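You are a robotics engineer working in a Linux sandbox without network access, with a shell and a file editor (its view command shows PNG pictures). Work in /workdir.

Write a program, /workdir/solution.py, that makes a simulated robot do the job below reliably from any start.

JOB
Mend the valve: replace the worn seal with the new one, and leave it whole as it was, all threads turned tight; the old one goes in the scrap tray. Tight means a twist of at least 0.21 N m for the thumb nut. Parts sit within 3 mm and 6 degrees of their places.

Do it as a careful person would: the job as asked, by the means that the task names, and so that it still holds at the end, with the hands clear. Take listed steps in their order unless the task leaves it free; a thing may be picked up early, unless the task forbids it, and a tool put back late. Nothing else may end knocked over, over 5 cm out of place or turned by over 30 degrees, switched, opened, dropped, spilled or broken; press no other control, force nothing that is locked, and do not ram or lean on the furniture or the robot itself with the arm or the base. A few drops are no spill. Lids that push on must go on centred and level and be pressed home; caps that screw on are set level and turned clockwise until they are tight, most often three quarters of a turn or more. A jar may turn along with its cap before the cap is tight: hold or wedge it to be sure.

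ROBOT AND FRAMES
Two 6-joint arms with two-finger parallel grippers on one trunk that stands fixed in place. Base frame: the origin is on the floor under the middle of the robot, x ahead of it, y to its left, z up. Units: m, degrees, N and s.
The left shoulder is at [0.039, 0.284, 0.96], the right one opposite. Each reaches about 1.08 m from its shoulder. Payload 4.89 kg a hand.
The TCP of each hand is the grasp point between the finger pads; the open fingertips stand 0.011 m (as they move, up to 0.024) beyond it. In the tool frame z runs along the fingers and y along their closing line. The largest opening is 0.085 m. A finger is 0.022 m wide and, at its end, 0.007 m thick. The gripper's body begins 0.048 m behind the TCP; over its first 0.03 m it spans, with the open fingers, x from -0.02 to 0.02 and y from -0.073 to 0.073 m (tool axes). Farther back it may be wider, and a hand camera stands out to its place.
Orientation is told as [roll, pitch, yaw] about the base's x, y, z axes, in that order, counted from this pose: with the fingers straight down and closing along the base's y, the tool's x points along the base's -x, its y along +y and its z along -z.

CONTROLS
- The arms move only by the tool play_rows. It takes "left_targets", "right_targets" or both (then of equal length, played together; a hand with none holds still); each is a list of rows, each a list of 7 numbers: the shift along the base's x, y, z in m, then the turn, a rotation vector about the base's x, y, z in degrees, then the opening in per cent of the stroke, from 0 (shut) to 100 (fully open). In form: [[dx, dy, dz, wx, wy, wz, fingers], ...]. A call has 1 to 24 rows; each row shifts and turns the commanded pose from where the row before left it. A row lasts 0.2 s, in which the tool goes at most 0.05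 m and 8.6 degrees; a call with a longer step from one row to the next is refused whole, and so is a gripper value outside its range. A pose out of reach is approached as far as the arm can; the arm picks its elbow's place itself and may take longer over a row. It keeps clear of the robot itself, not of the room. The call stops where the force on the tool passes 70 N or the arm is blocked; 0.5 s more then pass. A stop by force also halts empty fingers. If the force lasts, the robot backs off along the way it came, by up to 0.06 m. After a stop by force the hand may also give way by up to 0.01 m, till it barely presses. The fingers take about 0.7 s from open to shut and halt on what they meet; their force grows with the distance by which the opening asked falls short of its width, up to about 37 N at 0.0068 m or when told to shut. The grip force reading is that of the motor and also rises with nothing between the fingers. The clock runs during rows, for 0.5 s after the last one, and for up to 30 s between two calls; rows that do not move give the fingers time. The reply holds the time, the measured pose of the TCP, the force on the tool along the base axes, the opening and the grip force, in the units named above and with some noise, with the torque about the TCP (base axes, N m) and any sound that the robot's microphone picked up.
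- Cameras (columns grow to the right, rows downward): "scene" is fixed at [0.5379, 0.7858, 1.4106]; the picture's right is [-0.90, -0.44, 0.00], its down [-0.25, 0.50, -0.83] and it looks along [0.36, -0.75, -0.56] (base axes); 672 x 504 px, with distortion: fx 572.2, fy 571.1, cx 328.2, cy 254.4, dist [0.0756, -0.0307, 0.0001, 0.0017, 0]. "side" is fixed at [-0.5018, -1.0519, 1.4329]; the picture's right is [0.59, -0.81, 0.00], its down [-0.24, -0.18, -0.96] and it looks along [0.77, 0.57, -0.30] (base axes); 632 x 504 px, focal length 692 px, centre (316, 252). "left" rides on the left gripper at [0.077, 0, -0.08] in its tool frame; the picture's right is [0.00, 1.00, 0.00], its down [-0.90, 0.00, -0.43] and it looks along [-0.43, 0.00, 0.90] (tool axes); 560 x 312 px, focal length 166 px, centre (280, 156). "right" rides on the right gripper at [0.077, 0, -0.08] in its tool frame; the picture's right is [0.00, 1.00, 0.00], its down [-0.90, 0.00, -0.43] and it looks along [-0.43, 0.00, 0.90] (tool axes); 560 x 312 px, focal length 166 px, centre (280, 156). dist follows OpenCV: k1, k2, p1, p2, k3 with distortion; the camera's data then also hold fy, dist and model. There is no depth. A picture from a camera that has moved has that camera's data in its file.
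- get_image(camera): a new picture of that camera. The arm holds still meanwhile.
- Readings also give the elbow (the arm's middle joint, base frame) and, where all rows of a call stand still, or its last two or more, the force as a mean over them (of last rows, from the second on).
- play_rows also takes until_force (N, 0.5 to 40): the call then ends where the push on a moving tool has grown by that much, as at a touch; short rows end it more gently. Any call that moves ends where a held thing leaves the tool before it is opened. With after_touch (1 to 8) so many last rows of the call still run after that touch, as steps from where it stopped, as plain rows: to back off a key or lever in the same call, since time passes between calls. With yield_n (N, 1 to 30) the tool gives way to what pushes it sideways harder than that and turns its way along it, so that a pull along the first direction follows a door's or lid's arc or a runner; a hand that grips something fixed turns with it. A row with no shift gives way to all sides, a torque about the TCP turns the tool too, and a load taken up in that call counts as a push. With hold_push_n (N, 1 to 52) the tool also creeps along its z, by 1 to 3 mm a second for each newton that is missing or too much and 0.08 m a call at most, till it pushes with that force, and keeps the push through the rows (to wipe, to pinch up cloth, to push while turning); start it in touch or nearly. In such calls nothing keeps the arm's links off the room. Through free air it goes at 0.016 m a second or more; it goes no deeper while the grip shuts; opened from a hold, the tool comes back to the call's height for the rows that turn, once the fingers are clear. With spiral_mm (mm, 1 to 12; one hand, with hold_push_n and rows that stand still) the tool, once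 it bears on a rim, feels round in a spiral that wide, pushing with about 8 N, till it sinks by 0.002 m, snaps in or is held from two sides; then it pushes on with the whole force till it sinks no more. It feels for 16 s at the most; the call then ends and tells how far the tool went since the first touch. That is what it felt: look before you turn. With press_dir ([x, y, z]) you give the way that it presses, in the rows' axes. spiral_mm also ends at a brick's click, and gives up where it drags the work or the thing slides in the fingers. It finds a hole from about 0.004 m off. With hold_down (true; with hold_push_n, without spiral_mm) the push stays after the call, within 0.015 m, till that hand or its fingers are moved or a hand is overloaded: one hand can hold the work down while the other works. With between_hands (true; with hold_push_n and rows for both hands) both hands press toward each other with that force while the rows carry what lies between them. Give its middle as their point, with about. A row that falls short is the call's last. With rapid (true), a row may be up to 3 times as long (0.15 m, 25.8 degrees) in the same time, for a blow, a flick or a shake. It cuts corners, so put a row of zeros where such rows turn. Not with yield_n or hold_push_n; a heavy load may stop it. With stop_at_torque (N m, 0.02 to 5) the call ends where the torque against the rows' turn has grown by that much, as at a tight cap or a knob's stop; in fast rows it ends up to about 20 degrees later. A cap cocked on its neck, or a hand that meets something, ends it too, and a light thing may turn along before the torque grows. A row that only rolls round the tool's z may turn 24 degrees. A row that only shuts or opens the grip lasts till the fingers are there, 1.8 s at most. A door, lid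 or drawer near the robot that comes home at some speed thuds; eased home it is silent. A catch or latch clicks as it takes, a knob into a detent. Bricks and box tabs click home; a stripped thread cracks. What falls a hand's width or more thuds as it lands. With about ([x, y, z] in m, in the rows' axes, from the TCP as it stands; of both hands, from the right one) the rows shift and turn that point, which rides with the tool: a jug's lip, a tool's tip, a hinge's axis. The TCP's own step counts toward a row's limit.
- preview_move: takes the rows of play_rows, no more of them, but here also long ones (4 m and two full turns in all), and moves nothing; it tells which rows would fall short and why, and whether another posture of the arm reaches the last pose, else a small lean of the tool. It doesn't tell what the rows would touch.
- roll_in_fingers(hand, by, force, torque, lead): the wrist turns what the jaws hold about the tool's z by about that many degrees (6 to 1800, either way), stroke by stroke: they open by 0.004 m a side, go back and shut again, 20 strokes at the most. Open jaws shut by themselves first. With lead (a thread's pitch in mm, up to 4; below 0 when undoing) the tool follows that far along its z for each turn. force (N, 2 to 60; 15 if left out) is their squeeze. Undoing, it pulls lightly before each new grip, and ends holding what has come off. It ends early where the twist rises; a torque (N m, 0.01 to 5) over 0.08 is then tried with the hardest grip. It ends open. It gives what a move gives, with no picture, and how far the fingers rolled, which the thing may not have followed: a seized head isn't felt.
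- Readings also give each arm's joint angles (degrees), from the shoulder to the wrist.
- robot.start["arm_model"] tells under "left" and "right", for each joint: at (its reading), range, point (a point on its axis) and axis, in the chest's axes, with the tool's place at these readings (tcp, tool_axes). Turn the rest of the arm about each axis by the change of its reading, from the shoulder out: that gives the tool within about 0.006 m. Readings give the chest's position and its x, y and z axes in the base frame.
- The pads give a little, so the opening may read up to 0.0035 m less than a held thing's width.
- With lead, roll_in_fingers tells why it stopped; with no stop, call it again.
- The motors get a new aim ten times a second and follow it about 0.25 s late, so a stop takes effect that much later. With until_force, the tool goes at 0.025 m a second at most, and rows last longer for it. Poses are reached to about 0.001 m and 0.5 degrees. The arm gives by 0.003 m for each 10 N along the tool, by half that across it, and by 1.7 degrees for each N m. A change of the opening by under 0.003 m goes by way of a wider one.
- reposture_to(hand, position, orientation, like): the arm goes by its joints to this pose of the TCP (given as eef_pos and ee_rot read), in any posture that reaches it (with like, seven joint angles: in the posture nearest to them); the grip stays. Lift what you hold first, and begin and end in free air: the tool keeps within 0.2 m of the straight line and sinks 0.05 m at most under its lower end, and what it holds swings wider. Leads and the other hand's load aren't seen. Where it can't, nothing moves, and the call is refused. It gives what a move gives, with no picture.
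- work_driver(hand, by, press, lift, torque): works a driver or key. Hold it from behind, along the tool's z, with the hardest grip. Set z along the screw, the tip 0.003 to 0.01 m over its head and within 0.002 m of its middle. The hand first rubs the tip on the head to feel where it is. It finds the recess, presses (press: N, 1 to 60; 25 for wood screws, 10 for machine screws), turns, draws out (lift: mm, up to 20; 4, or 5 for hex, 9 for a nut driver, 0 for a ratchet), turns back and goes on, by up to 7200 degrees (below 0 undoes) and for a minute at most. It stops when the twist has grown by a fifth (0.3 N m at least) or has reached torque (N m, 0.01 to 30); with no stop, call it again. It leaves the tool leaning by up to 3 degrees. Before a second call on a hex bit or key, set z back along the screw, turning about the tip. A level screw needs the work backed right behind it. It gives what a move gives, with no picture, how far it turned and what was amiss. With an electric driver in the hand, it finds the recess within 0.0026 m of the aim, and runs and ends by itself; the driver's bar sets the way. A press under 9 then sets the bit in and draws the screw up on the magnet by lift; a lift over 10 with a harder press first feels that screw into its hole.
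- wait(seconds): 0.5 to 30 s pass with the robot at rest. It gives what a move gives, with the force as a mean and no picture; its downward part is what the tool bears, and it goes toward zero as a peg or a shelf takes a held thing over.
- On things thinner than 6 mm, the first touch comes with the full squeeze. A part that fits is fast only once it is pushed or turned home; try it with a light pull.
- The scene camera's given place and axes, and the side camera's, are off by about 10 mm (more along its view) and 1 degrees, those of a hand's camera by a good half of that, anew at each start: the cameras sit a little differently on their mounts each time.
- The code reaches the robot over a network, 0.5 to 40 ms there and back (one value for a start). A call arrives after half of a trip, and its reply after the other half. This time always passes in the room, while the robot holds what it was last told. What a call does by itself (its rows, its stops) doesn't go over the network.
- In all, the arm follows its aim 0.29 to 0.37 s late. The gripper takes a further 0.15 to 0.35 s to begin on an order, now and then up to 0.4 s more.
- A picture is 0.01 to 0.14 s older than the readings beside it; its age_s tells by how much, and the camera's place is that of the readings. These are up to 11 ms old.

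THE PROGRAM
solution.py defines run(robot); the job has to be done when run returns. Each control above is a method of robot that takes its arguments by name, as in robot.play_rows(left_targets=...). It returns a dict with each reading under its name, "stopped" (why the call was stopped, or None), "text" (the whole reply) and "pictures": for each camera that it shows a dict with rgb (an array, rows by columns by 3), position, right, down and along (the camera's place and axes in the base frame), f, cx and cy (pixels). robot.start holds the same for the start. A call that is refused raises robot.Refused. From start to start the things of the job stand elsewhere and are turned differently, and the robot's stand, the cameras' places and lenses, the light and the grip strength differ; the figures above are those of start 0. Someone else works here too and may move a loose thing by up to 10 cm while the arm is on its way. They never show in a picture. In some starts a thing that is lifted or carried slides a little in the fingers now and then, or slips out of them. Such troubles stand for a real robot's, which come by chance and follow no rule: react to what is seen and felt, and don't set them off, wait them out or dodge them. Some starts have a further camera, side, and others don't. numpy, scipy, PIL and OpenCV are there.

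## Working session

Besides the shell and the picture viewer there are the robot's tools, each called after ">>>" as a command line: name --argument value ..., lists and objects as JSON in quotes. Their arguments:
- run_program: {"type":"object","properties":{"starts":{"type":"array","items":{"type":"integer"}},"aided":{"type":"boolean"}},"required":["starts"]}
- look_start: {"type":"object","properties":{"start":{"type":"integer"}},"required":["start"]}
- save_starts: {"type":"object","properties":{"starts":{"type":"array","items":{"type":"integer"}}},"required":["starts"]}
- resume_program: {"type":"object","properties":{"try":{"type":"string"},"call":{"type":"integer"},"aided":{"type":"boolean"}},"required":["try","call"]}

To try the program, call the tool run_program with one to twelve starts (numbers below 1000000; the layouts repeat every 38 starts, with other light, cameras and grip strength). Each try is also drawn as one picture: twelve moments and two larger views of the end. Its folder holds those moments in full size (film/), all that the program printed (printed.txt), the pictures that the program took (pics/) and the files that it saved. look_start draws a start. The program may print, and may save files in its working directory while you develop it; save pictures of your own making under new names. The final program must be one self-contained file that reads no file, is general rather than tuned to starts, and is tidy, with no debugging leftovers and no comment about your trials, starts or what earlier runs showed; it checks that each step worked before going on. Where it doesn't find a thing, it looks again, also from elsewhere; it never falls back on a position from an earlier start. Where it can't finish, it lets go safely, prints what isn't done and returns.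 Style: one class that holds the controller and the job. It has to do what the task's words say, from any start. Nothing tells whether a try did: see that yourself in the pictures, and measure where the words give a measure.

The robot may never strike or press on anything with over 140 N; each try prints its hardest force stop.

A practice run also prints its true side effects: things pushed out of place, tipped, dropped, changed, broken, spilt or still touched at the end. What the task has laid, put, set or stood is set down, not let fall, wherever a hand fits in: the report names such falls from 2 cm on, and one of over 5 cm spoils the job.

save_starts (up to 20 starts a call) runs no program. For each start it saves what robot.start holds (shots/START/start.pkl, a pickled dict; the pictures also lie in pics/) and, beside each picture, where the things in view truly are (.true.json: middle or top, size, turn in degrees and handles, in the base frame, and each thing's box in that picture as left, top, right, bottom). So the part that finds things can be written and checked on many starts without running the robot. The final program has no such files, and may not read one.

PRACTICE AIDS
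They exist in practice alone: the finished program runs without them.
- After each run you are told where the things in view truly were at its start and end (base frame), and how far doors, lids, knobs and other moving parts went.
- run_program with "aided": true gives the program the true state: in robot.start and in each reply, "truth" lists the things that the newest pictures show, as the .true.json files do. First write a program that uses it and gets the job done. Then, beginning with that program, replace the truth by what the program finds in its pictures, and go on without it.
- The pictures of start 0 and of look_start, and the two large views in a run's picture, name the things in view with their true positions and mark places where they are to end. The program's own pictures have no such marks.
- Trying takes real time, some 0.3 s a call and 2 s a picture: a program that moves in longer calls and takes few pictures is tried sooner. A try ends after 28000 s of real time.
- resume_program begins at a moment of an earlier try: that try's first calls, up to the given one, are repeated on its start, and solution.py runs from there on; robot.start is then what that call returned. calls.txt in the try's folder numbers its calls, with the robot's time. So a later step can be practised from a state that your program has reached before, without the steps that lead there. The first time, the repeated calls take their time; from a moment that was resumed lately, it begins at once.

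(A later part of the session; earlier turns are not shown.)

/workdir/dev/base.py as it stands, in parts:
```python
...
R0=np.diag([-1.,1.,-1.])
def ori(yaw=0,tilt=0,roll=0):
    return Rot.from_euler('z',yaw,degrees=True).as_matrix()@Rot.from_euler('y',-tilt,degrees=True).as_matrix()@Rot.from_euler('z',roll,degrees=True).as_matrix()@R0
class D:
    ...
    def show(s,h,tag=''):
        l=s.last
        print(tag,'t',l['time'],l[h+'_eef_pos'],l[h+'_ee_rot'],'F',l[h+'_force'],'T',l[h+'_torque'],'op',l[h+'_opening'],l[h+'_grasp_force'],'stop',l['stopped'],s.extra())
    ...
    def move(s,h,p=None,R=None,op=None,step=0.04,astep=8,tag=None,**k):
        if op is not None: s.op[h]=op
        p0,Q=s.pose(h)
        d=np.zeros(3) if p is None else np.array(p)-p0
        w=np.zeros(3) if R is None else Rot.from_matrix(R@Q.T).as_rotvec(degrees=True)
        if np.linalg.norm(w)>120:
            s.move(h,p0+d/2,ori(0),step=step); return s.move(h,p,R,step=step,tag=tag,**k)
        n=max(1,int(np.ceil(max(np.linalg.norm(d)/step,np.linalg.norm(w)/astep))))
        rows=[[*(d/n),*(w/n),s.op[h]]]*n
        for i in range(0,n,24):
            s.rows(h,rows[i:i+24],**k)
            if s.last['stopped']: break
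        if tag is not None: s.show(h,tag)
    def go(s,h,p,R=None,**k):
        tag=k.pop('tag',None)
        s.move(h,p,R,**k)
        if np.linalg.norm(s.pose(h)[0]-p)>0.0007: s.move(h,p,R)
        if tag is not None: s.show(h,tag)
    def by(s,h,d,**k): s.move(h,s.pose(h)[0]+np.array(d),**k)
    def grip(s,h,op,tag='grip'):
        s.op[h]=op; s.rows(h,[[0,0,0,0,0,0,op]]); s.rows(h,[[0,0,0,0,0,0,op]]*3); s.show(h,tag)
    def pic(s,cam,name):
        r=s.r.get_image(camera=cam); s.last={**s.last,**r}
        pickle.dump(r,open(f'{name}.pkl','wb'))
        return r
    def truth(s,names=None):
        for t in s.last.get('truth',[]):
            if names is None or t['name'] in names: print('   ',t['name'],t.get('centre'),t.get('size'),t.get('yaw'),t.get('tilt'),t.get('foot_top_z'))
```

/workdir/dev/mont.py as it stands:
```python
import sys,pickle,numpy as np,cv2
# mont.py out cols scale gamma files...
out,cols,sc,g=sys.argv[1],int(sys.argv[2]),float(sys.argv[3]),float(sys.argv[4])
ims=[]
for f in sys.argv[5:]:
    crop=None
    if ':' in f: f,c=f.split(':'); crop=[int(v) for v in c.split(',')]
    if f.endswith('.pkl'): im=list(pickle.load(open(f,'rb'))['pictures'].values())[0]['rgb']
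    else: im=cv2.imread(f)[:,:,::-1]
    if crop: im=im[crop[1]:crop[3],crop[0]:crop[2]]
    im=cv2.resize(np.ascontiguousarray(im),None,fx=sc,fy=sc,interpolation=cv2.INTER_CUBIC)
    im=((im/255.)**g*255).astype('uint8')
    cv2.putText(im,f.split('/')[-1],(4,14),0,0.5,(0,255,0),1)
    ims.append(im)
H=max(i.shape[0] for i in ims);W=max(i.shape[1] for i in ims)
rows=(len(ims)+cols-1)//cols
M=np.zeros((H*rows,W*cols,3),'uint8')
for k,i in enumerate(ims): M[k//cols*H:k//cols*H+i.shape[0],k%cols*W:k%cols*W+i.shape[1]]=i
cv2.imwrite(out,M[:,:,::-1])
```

View /workdir/v1.png

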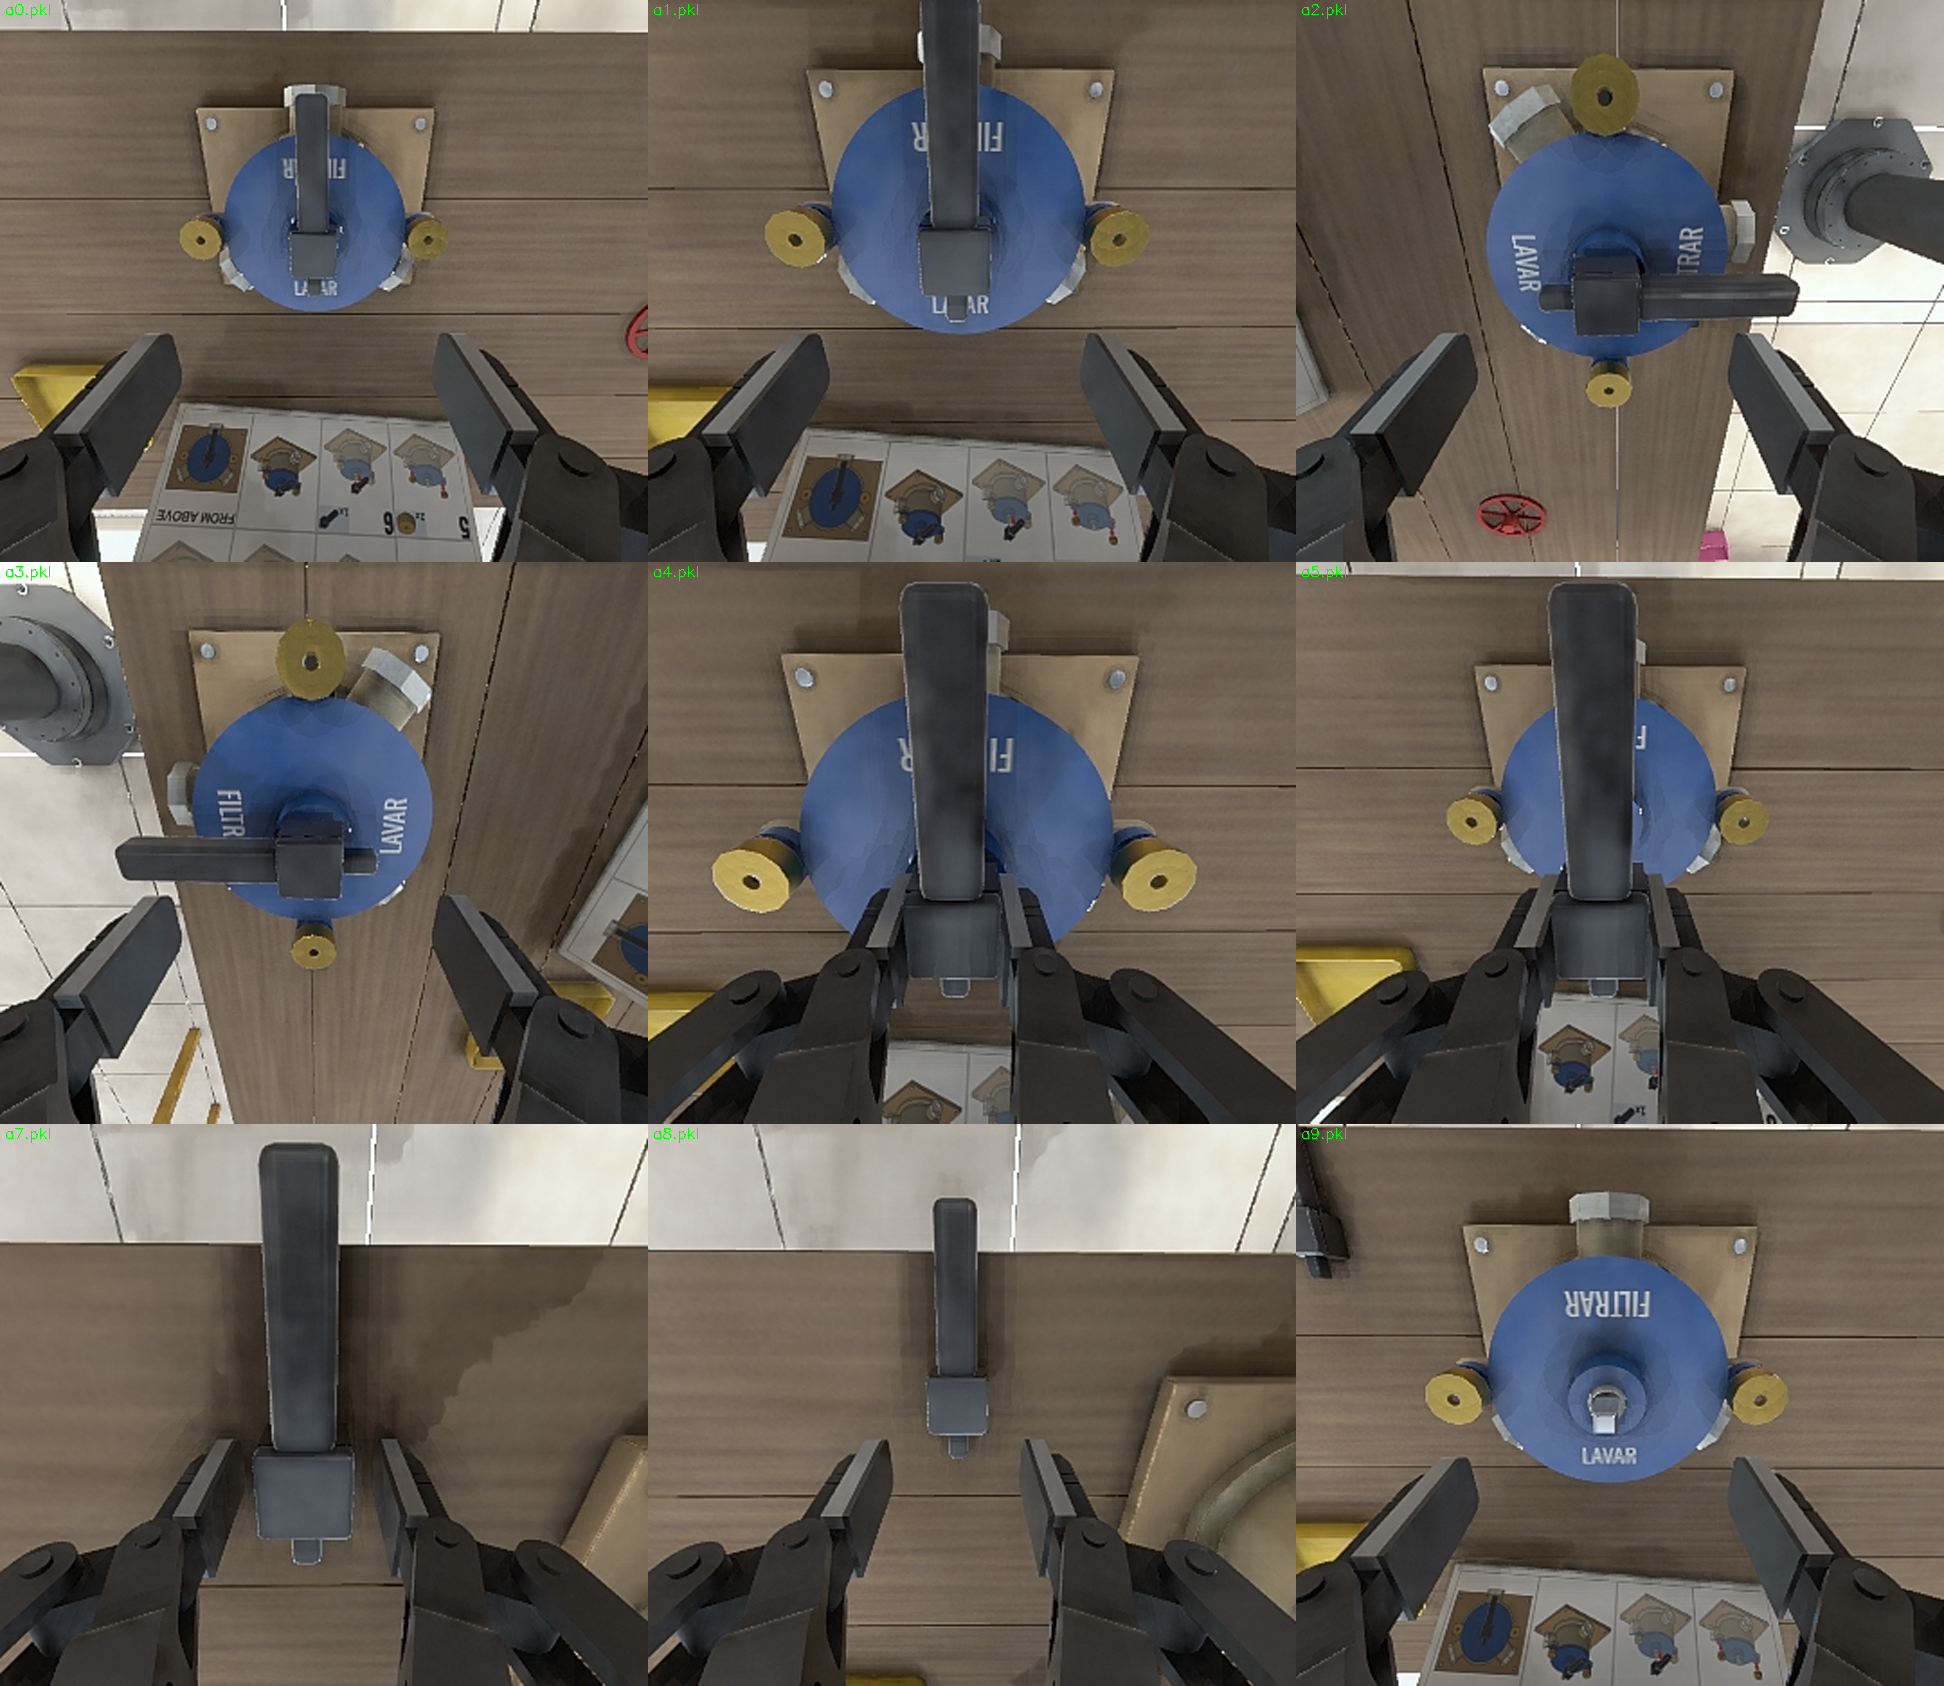

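```bash
cd /workdir; cat > dev/e2.py <<'E'
def run(robot):
    d=D(robot); h='right'
    V=np.array([0.75,-0.1,0])
    N=V+[0,-0.08,0]
    d.go(h,N+[0,0,0.92],ori(0),op=55,tag='above'); d.pic(h,'b0')
    d.go(h,N+[0,0,0.8755],ori(0),step=0.01,tag='at')
    d.grip(h,0); d.pic(h,'b1')
    for i in range(8):
        d.last=robot.roll_in_fingers(hand=h,by=-360,force=30,lead=-1.25); d.show(h,'roll')
        d.pic(h,f'b2_{i}'); d.truth(['thumb nut'])
        if d.last[h+'_grasp_force']>5: break
E
cat dev/base.py dev/e2.py > solution.py
```

```text
(no output)
```

>>> resume_program --try "004_start0" --call 56 --aided true

```text
refused: call: 1 to 47 in that try
```

```bash
cd /workdir; tail -3 runs/004_start0/calls.txt; ls runs
```

```text
45 50.0 s play_rows
46 50.8 s play_rows
47 50.8 s get_image
003_start0
004_start0
```

>>> resume_program --try "004_start0" --call 46 --aided true

```text
start 0: the program ran to its end; ended at 314 s after 22 calls; force stops 0; side effects: valve nut2 is still touched; picture: runs/005_start0/film.png
truly, at the start (base frame, m): new seal middle [0.906, 0.36, 0.75], turned 47.0 degrees; valve cover middle [0.75, -0.1, 0.854], turned -90.0 degrees; valve handle middle [0.722, -0.1, 0.886], turned -90.0 degrees; thumb nut middle [0.75, -0.02, 0.857], turned -90.0 degrees; thumb nut middle [0.75, -0.18, 0.857], turned -90.0 degrees; scrap tray top [1.04, -0.43, 0.744], turned -90.0 degrees
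truly, at the end (base frame, m): new seal middle [0.906, 0.36, 0.75], turned 47.0 degrees; valve rotor middle [0.75, -0.1, 0.855], turned -90.0 degrees; valve cover middle [0.75, -0.1, 0.855], turned -90.0 degrees; valve handle middle [0.64, -0.32, 0.751], turned -90.0 degrees; thumb nut middle [0.75, -0.02, 0.857], turned -90.0 degrees; thumb nut middle [0.75, -0.18, 0.868], turned -44.0 degrees; scrap tray top [1.04, -0.43, 0.744], turned -90.0 degrees; scrap tray middle [1.04, -0.43, 0.752], turned -90.0 degrees; leaflet middle [1.156, -0.106, 0.873], turned -96.0 degrees
.0 stop None []
grip t 57.7 [0.7494, -0.1804, 0.8755] [0.0, -0.3, -0.1] F [0.2, -3.1, 1.0] T [-0.06, -0.01, -0.02] op 0.0286 37.1 stop None []
roll t 95.4 [0.7498, -0.1804, 0.8774] [0.1, -0.4, 0.1] F [0.6, 0.1, 0.3] T [-0.02, -0.01, -0.03] op 0.0442 0.0 stop None ['fingers rolled: -360.0', 'strokes: 4']
    thumb nut [0.75, -0.02, 0.857] [0.029, 0.029, 0.017] -90.0 0 [0.849, 0.866]
    thumb nut [0.75, -0.18, 0.858] [0.029, 0.029, 0.017] -90.0 0 [0.85, 0.867]
roll t 133.9 [0.75, -0.1803, 0.8788] [0.4, -0.9, -0.2] F [0.7, 0.6, -0.5] T [-0.02, -0.03, -0.03] op 0.0442 0.0 stop None ['fingers rolled: -360.0', 'strokes: 4']
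    thumb nut [0.75, -0.02, 0.857] [0.029, 0.029, 0.017] -90.0 0 [0.849, 0.866]
    thumb nut [0.75, -0.18, 0.859] [0.029, 0.029, 0.017] -90.0 0 [0.851, 0.868]
roll t 171.6 [0.7497, -0.1805, 0.8796] [0.5, -1.1, -0.5] F [0.1, -0.1, 0.4] T [-0.01, 0.01, -0.01] op 0.0442 0.2 stop None ['fingers rolled: -360.0', 'strokes: 4']
    thumb nut [0.75, -0.02, 0.857] [0.029, 0.029, 0.017] -90.0 0 [0.849, 0.866]
    thumb nut [0.75, -0.18, 0.86] [0.029, 0.029, 0.017] -90.0 0 [0.852, 0.869]
roll t 211.7 [0.7496, -0.1806, 0.8811] [0.5, -1.3, -0.4] F [-0.1, -0.3, 0.3] T [0.02, -0.02, -0.02] op 0.0442 0.0 stop None ['fingers rolled: -360.0', 'strokes: 4']
    thumb nut [0.75, -0.02, 0.857] [0.029, 0.029, 0.017] -90.0 0 [0.849, 0.866]
    thumb nut [0.75, -0.18, 0.861] [0.029, 0.029, 0.017] -90.0 0 [0.853, 0.87]
roll t 250.1 [0.749, -0.1806, 0.8818] [0.6, -1.6, -0.5] F [-0.1, -0.2, 0.4] T [0.05, -0.01, 0.03] op 0.0442 0.1 stop None ['fingers rolled: -360.0', 'strokes: 4']
    thumb nut [0.75, -0.02, 0.857] [0.029, 0.029, 0.017] -90.0 0 [0.849, 0.866]
    thumb nut [0.75, -0.18, 0.862] [0.029, 0.029, 0.017] -89.0 0 [0.854, 0.871]
roll t 288.5 [0.7496, -0.1806, 0.8828] [0.5, -1.8, -0.4] F [-0.2, -0.1, 0.6] T [-0.01, -0.02, 0.0] op 0.0442 0.1 stop None ['fingers rolled: -360.0', 'strokes: 4']
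    thumb nut [0.75, -0.02, 0.857] [0.029, 0.029, 0.017] -90.0 0 [0.849, 0.866]
    thumb nut [0.75, -0.18, 0.863] [0.029, 0.029, 0.017] -88.0 0 [0.855, 0.872]
roll t 314.3 [0.7493, -0.1805, 0.888] [-1.6, 0.9, 139.9] F [0.7, 0.0, -1.1] T [0.0, 0.02, 0.03] op 0.0288 36.8 stop it has come off its thread and is still held ['fingers rolled: -142.0', 'strokes: 4', 'stopped: it has come off its thread and is still held']
    thumb nut [0.75, -0.02, 0.857] [0.029, 0.029, 0.017] -90.0 0 [0.849, 0.866]
    thumb nut [0.75, -0.18, 0.868] [0.029, 0.029, 0.017] -44.0 1 [0.859, 0.877]
```

```bash
cd /workdir; tail -3 runs/005_start0/calls.txt; cat > dev/e3.py <<'E'
def run(robot):
    d=D(robot); h='right'; d.op[h]=0
    V=np.array([0.75,-0.1,0])
    def put(x,y,z,op,name):
        d.go(h,[x,y,0.96],ori(0))
        d.go(h,[x,y,z+0.012],tag='over')
        d.by(h,[0,0,-0.03],until_force=4,step=0.004,tag='down')
        d.grip(h,op); d.by(h,[0,0,0.05]); d.pic(h,name); d.move(h,[x,y,0.96])
    d.by(h,[0,0,0.03],tag='up'); d.pic(h,'c0')
    d.by(h,[0,0,0.04]); d.move(h,None,ori(0))
    put(0.68,-0.25,0.764,55,'c1'); d.truth(['thumb nut'])
    N=V+[0,0.08,0]
    d.go(h,N+[0,0,0.96],ori(0),op=55,tag='above')
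    d.go(h,N+[0,0,0.8755],ori(0),step=0.02,tag='at')
    d.grip(h,0)
    for i in range(3):
        d.last=robot.roll_in_fingers(hand=h,by=-1800,force=30,lead=-1.0); d.show(h,'roll')
        if d.last[h+'_grasp_force']>5: break
    d.op[h]=0
    d.by(h,[0,0,0.07],tag='up'); d.move(h,None,ori(0)); d.pic(h,'c2')
    put(0.74,-0.26,0.764,55,'c3'); d.truth(['thumb nut'])
    d.go(h,V+[0,0,0.96],ori(0),op=70); d.pic(h,'c4'); d.truth(['valve cover','valve rotor'])
    d.go(h,V+[0,0,0.875],ori(0),step=0.02,tag='at')
    d.grip(h,0); d.pic(h,'c5')
    for i in range(6): d.by(h,[0,0,0.008],tag='pull')
    d.by(h,[0,0,0.04],tag='up'); d.pic(h,'c6'); d.truth(['valve cover','valve rotor']); d.pic('scene','c6s')
    put(0.70,-0.45,0.775,70,'c7'); d.truth(['valve cover'])
    d.go(h,V+[0,0,0.96],ori(0),op=50); d.pic(h,'c8'); d.truth(['valve rotor','worn seal'])
    d.go(h,V+[0,0,0.89],ori(0),step=0.02,tag='at'); d.pic(h,'c9')
    d.grip(h,0); d.pic(h,'c10')
    for i in range(5): d.by(h,[0,0,0.008],tag='pull')
    d.by(h,[0,0,0.05],tag='up'); d.pic(h,'c11'); d.truth(); d.pic('scene','c11s')
    put(0.85,-0.30,0.815,50,'c12'); d.truth(['valve rotor'])
    d.go(h,V+[0.04,0,0.96],ori(0),op=100); d.go(h,V+[0.04,0,0.90]); d.pic(h,'c13'); d.truth()
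E
cat dev/base.py dev/e3.py > solution.py
```

```text
66 288.5 s get_image
67 314.3 s roll_in_fingers
68 314.3 s get_image
```

>>> resume_program --try "005_start0" --call 67 --aided true

```text
start 0: the program crashed; ended at 316 s after 3 calls; force stops 0; side effects: valve nut2 is still touched; picture: runs/006_start0/film.png
truly, at the start (base frame, m): new seal middle [0.906, 0.36, 0.75], turned 47.0 degrees; valve cover middle [0.75, -0.1, 0.854], turned -90.0 degrees; valve handle middle [0.722, -0.1, 0.886], turned -90.0 degrees; thumb nut middle [0.75, -0.02, 0.857], turned -90.0 degrees; thumb nut middle [0.75, -0.18, 0.857], turned -90.0 degrees; scrap tray top [1.04, -0.43, 0.744], turned -90.0 degrees
truly, at the end (base frame, m): new seal middle [0.906, 0.36, 0.75], turned 47.0 degrees; valve rotor middle [0.75, -0.1, 0.855], turned -90.0 degrees; valve cover middle [0.75, -0.1, 0.855], turned -90.0 degrees; valve handle middle [0.64, -0.32, 0.751], turned -90.0 degrees; thumb nut middle [0.75, -0.02, 0.857], turned -90.0 degrees; thumb nut middle [0.751, -0.181, 0.937], turned -44.0 degrees; scrap tray top [1.04, -0.43, 0.744], turned -90.0 degrees; leaflet middle [1.156, -0.106, 0.873], turned -96.0 degrees; scrap tray middle [1.04, -0.43, 0.752], turned -90.0 degrees
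up t 315.1 [0.7488, -0.1809, 0.9177] [-1.6, 0.8, 139.9] F [-1.1, -0.5, -1.7] T [0.01, -0.02, -0.02] op 0.0291 36.6 stop None []
Traceback (most recent call last):
  File "solution.py", line 57, in run
    d.by(h,[0,0,0.04]); d.move(h,None,ori(0))
                        ~~~~~~^^^^^^^^^^^^^^^
  File "solution.py", line 26, in move
    s.move(h,p0+d/2,ori(0),step=step); return s.move(h,p,R,step=step,tag=tag,**k)
    ~~~~~~^^^^^^^^^^^^^^^^^^^^^^^^^^^
  File "solution.py", line 26, in move
    s.move(h,p0+d/2,ori(0),step=step); return s.move(h,p,R,step=step,tag=tag,**k)
    ~~~~~~^^^^^^^^^^^^^^^^^^^^^^^^^^^
  File "solution.py", line 26, in move
    s.move(h,p0+d/2,ori(0),step=step); return s.move(h,p,R,step=step,tag=tag,**k)
    ~~~~~~^^^^^^^^^^^^^^^^^^^^^^^^^^^
  File "solution.py", line 24, in move
    w=np.zeros(3) if R is None else Rot.from_matrix(R@Q.T).as_rotvec(degrees=True)
                                    ~~~~~~~~~~~~~~~^^^^^^^
  File "scipy/spatial/transform/_rotation.pyx", line 1151, in scipy.spatial.transform._rotation.Rotation.from_matrix
RecursionError: maximum recursion depth exceeded
```

```bash
cd /workdir; python3 - <<'E'
s=open('dev/base.py').read()
s=s.replace("if np.linalg.norm(w)>120:","if np.linalg.norm(w)>120 and np.trace(Q@R0)<2.5 and np.trace(R@R0)<2.5:")
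open('dev/base.py','w').write(s)
E
cat dev/base.py dev/e3.py > solution.py
```

```text
(no output)
```

>>> resume_program --try "005_start0" --call 67 --aided true

```text
start 0: the program ran to its end; ended at 615 s after 95 calls; force stops 0; side effects: none; picture: runs/007_start0/film.png
truly, at the start (base frame, m): new seal middle [0.906, 0.36, 0.75], turned 47.0 degrees; valve cover middle [0.75, -0.1, 0.854], turned -90.0 degrees; valve handle middle [0.722, -0.1, 0.886], turned -90.0 degrees; thumb nut middle [0.75, -0.02, 0.857], turned -90.0 degrees; thumb nut middle [0.75, -0.18, 0.857], turned -90.0 degrees; scrap tray top [1.04, -0.43, 0.744], turned -90.0 degrees
truly, at the end (base frame, m): new seal middle [0.906, 0.36, 0.75], turned 47.0 degrees; valve rotor middle [0.849, -0.299, 0.777], turned -90.0 degrees; valve cover middle [0.7, -0.452, 0.754], turned -92.0 degrees; valve handle middle [0.64, -0.32, 0.751], turned -90.0 degrees; thumb nut middle [0.703, -0.371, 0.757], turned 78.0 degrees; thumb nut middle [0.678, -0.251, 0.748], turned 176.0 degrees; worn seal middle [0.75, -0.101, 0.822], turned -90.0 degrees; scrap tray top [1.04, -0.43, 0.744], turned -90.0 degrees; leaflet middle [1.156, -0.106, 0.873], turned -96.0 degrees; scrap tray middle [1.04, -0.43, 0.752], turned -90.0 degrees
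1 36.9 stop None []
pull t 596.4 [0.7503, -0.1004, 0.9304] [0.1, 0.0, 0.0] F [-0.3, 0.8, -0.5] T [0.03, -0.01, 0.01] op 0.0181 36.9 stop None []
up t 597.4 [0.751, -0.0991, 0.9809] [0.1, 0.0, 0.0] F [-0.2, 0.0, -1.1] T [0.02, -0.02, 0.02] op 0.0181 36.9 stop None []
    new seal [0.906, 0.36, 0.75] [0.106, 0.106, 0.02] 47.0 0 [0.74, 0.76]
    valve rotor [0.752, -0.099, 0.945] [0.104, 0.104, 0.075] -90.0 0 [0.908, 0.983]
    valve cover [0.7, -0.452, 0.754] [0.187, 0.136, 0.029] -92.0 0 [0.74, 0.769]
    valve handle [0.64, -0.32, 0.751] [0.028, 0.115, 0.026] -90.0 8 [0.73, 0.772]
    thumb nut [0.703, -0.371, 0.757] [0.029, 0.029, 0.017] 78.0 0 [0.749, 0.766]
    thumb nut [0.678, -0.251, 0.748] [0.029, 0.029, 0.017] 176.0 0 [0.74, 0.757]
    worn seal [0.75, -0.101, 0.822] [0.106, 0.106, 0.02] -90.0 0 [0.812, 0.832]
    scrap tray None [0.14, 0.14] -90.0 None None
    leaflet [1.156, -0.106, 0.873] [0.42, 0.193, 0.265] -96.0 0 [0.74, 1.005]
over t 604.1 [0.8488, -0.2995, 0.8277] [0.3, 0.1, 0.1] F [-0.8, -1.0, -0.8] T [-0.01, -0.03, 0.03] op 0.0181 37.3 stop None []
down t 605.9 [0.8485, -0.2985, 0.8131] [0.3, 0.1, 0.1] F [-0.2, 0.7, -2.0] T [0.01, 0.04, 0.02] op 0.0181 37.0 stop stopped in row 6 (right hand): the force on the tool changed by as much as was asked; the commanded pose now lies on the row's line, as far along as the tool got ["stopped in row 6 (right hand): the force on the tool changed by as much as was asked; the commanded pose now lies on the row's line, as far along as the tool got"]
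grip t 608.5 [0.8485, -0.2985, 0.8131] [0.3, 0.1, 0.1] F [-0.5, 0.4, 0.4] T [-0.03, 0.01, 0.0] op 0.0429 0.0 stop None []
    valve rotor [0.849, -0.299, 0.777] [0.104, 0.104, 0.075] -90.0 0 [0.74, 0.815]
    new seal [0.906, 0.36, 0.75] [0.106, 0.106, 0.02] 47.0 0 [0.74, 0.76]
    valve rotor [0.849, -0.299, 0.777] [0.104, 0.104, 0.075] -90.0 0 [0.74, 0.815]
    valve cover [0.7, -0.452, 0.754] [0.187, 0.136, 0.029] -92.0 0 [0.74, 0.769]
    valve handle [0.64, -0.32, 0.751] [0.028, 0.115, 0.026] -90.0 8 [0.73, 0.772]
    thumb nut [0.703, -0.371, 0.757] [0.029, 0.029, 0.017] 78.0 0 [0.749, 0.766]
    thumb nut [0.678, -0.251, 0.748] [0.029, 0.029, 0.017] 176.0 0 [0.74, 0.757]
    worn seal [0.75, -0.101, 0.822] [0.106, 0.106, 0.02] -90.0 0 [0.812, 0.832]
    scrap tray None [0.14, 0.14] -90.0 None None
    leaflet [1.156, -0.106, 0.873] [0.42, 0.193, 0.265] -96.0 0 [0.74, 1.005]
    scrap tray [1.04, -0.43, 0.752] [0.15, 0.15, 0.025] -90.0 0 [0.74, 0.765]
```

```bash
cd /workdir; R=runs/007_start0; sed 's/stopped in row.*/TOUCH/' $R/printed.txt | head -48| cut -c1-230; python3 dev/mont.py v1.png 4 1.5 0.8 $R/c{0,1,2,3,4,5,6,7,8,10,11,12}.pkl:120,0,440,312;  python3 dev/mont.py v2.png 1 3 0.8 $R/c13.pkl:100,0,460,312
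```

```text
up t 315.1 [0.7488, -0.1809, 0.9177] [-1.6, 0.8, 139.9] F [-1.1, -0.5, -1.7] T [0.01, -0.02, -0.02] op 0.0291 36.6 stop None []
over t 325.0 [0.6791, -0.2504, 0.7765] [0.0, 0.0, 0.3] F [-0.1, -0.6, -1.3] T [0.01, -0.03, 0.0] op 0.0291 36.5 stop None []
down t 326.4 [0.6783, -0.251, 0.7683] [0.0, 0.1, 0.3] F [0.4, 0.8, 0.8] T [-0.02, -0.02, -0.03] op 0.0291 37.3 stop TOUCH
grip t 328.9 [0.6783, -0.251, 0.7683] [0.0, 0.1, 0.3] F [0.2, 0.1, 0.3] T [0.0, 0.0, -0.01] op 0.0467 0.0 stop None []
    thumb nut [0.75, -0.02, 0.857] [0.029, 0.029, 0.017] -90.0 0 [0.849, 0.866]
    thumb nut [0.678, -0.251, 0.748] [0.029, 0.029, 0.017] 176.0 0 [0.74, 0.757]
above t 334.2 [0.7496, -0.0194, 0.9603] [0.0, -0.2, 0.2] F [0.1, 0.1, -0.1] T [-0.01, 0.02, 0.0] op 0.0467 0.1 stop None []
at t 336.6 [0.7498, -0.0201, 0.8744] [-0.1, -0.1, -0.3] F [0.5, 0.3, 0.0] T [-0.01, -0.01, -0.01] op 0.0467 0.1 stop None []
grip t 339.6 [0.7498, -0.0203, 0.8746] [-0.1, -0.1, -0.3] F [0.6, -1.2, 0.9] T [-0.05, -0.01, -0.04] op 0.0288 37.4 stop None []
roll t 407.9 [0.7492, -0.0202, 0.877] [-0.1, 0.8, 169.4] F [0.7, -0.9, 0.1] T [0.0, 0.0, 0.0] op 0.0437 0.0 stop None ['fingers rolled: -890.0', 'strokes: 6']
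roll t 473.1 [0.7495, -0.0205, 0.8802] [-0.7, 0.7, 169.2] F [-0.3, -0.5, 0.2] T [0.03, 0.02, 0.01] op 0.0427 0.0 stop None ['fingers rolled: -720.0', 'strokes: 5']
roll t 537.1 [0.7496, -0.0205, 0.8825] [-0.4, 0.3, 169.3] F [0.1, 0.5, 0.1] T [0.01, 0.01, 0.01] op 0.0437 0.1 stop None ['fingers rolled: -720.0', 'strokes: 5']
up t 538.8 [0.7474, -0.019, 0.951] [-0.3, 0.2, 169.3] F [0.0, -0.2, 0.5] T [-0.01, -0.01, 0.0] op 0.0 29.6 stop None []
over t 548.9 [0.7411, -0.261, 0.7757] [-0.3, 0.0, 0.0] F [0.1, 0.0, -0.6] T [0.05, 0.04, 0.02] op 0.0 29.9 stop None []
down t 550.5 [0.7415, -0.2615, 0.7638] [-0.3, 0.1, 0.0] F [-0.4, -0.5, 0.4] T [0.02, 0.01, 0.02] op 0.0 29.7 stop TOUCH
grip t 553.1 [0.7415, -0.2615, 0.7638] [-0.4, 0.0, 0.0] F [0.0, 0.1, 0.8] T [0.0, 0.0, 0.0] op 0.0468 0.0 stop None []
    thumb nut [0.75, -0.02, 0.863] [0.029, 0.029, 0.017] 80.0 0 [0.855, 0.872]
    thumb nut [0.678, -0.251, 0.748] [0.029, 0.029, 0.017] 176.0 0 [0.74, 0.757]
    valve rotor [0.75, -0.1, 0.855] [0.104, 0.104, 0.075] -90.0 0 [0.817, 0.892]
    valve cover [0.75, -0.1, 0.854] [0.187, 0.136, 0.029] -90.0 0 [0.84, 0.869]
at t 560.4 [0.7503, -0.1011, 0.8745] [0.0, 0.2, 0.5] F [-0.9, 0.7, 0.1] T [0.0, -0.01, -0.02] op 0.0597 0.1 stop None []
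grip t 563.8 [0.7503, -0.101, 0.8746] [0.0, 0.2, 0.5] F [-0.4, 0.1, 0.2] T [-0.1, -0.14, -0.03] op 0.0401 36.4 stop None []
pull t 564.6 [0.7504, -0.1011, 0.8816] [-0.1, 0.2, 0.5] F [-0.4, -0.7, -2.2] T [-0.06, 0.0, 0.06] op 0.0401 36.8 stop None []
pull t 565.4 [0.7507, -0.1014, 0.8902] [0.0, 0.2, 0.5] F [0.1, 0.4, -2.7] T [-0.06, -0.04, -0.01] op 0.0401 37.1 stop None []
pull t 566.2 [0.7516, -0.1022, 0.8987] [0.0, 0.3, 0.5] F [0.2, 1.2, -2.6] T [-0.03, 0.03, 0.02] op 0.0401 36.4 stop None []
pull t 567.0 [0.7516, -0.1023, 0.9059] [-0.1, 0.2, 0.5] F [0.2, -0.1, -2.4] T [-0.07, 0.0, 0.0] op 0.0401 36.8 stop None []
pull t 567.9 [0.7509, -0.1011, 0.9139] [-0.1, 0.2, 0.5] F [0.2, -0.6, -2.7] T [-0.07, 0.01, 0.0] op 0.0401 36.0 stop None []
pull t 568.7 [0.7513, -0.1014, 0.9223] [-0.1, 0.2, 0.5] F [0.1, -0.1, -2.2] T [-0.03, -0.01, 0.0] op 0.0401 36.1 stop None []
up t 569.7 [0.7517, -0.1012, 0.9638] [-0.1, 0.2, 0.5] F [-0.7, 0.2, -2.6] T [-0.02, 0.03, 0.01] op 0.0401 36.0 stop None []
    valve rotor [0.751, -0.101, 0.855] [0.104, 0.104, 0.075] -90.0 0 [0.817, 0.892]
    valve cover [0.751, -0.101, 0.941] [0.187, 0.136, 0.029] -92.0 0 [0.927, 0.956]
over t 575.4 [0.6996, -0.4508, 0.7862] [0.1, -0.3, -0.1] F [0.1, -0.4, -2.2] T [-0.04, 0.01, 0.02] op 0.0401 37.1 stop None []
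down t 577.0 [0.7004, -0.4514, 0.7772] [0.1, -0.3, -0.1] F [-0.6, -0.1, -2.5] T [-0.03, 0.06, -0.05] op 0.0401 36.3 stop TOUCH
grip t 579.4 [0.7004, -0.4515, 0.7773] [0.1, -0.3, 0.0] F [-0.2, -0.2, -0.6] T [-0.03, -0.01, 0.0] op 0.0592 0.1 stop None []
    valve cover [0.7, -0.452, 0.754] [0.187, 0.136, 0.029] -92.0 0 [0.74, 0.769]
    valve rotor [0.751, -0.101, 0.855] [0.104, 0.104, 0.075] -90.0 0 [0.817, 0.892]
    worn seal [0.75, -0.101, 0.822] [0.106, 0.106, 0.02] -90.0 0 [0.812, 0.832]
at t 589.0 [0.7502, -0.1006, 0.89] [0.0, 0.1, -0.1] F [-0.3, 0.3, -0.2] T [-0.02, 0.02, -0.01] op 0.0422 0.1 stop None []
grip t 592.2 [0.7502, -0.1007, 0.8899] [0.1, 0.0, 0.0] F [-0.2, 0.1, -0.1] T [-0.09, 0.0, 0.04] op 0.0181 36.9 stop None []
pull t 593.1 [0.75, -0.1006, 0.8974] [0.1, 0.0, 0.0] F [-0.2, -0.3, -1.4] T [-0.03, 0.03, -0.04] op 0.0181 37.1 stop None []
pull t 593.9 [0.7502, -0.1007, 0.9055] [0.1, 0.0, 0.0] F [0.1, -0.4, -1.6] T [-0.03, -0.02, -0.02] op 0.0181 36.8 stop None []
pull t 594.7 [0.75, -0.1004, 0.915] [0.1, -0.1, 0.0] F [-0.8, 0.3, -1.7] T [-0.04, -0.02, -0.01] op 0.0181 36.7 stop None []
pull t 595.5 [0.7498, -0.1007, 0.9224] [0.1, 0.0, 0.0] F [1.0, 0.4, -1.1] T [0.0, 0.03, 0.0] op 0.0181 36.9 stop None []
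pull t 596.4 [0.7503, -0.1004, 0.9304] [0.1, 0.0, 0.0] F [-0.3, 0.8, -0.5] T [0.03, -0.01, 0.01] op 0.0181 36.9 stop None []
up t 597.4 [0.751, -0.0991, 0.9809] [0.1, 0.0, 0.0] F [-0.2, 0.0, -1.1] T [0.02, -0.02, 0.02] op 0.0181 36.9 stop None []
    new seal [0.906, 0.36, 0.75] [0.106, 0.106, 0.02] 47.0 0 [0.74, 0.76]
    valve rotor [0.752, -0.099, 0.945] [0.104, 0.104, 0.075] -90.0 0 [0.908, 0.983]
    valve cover [0.7, -0.452, 0.754] [0.187, 0.136, 0.029] -92.0 0 [0.74, 0.769]
```

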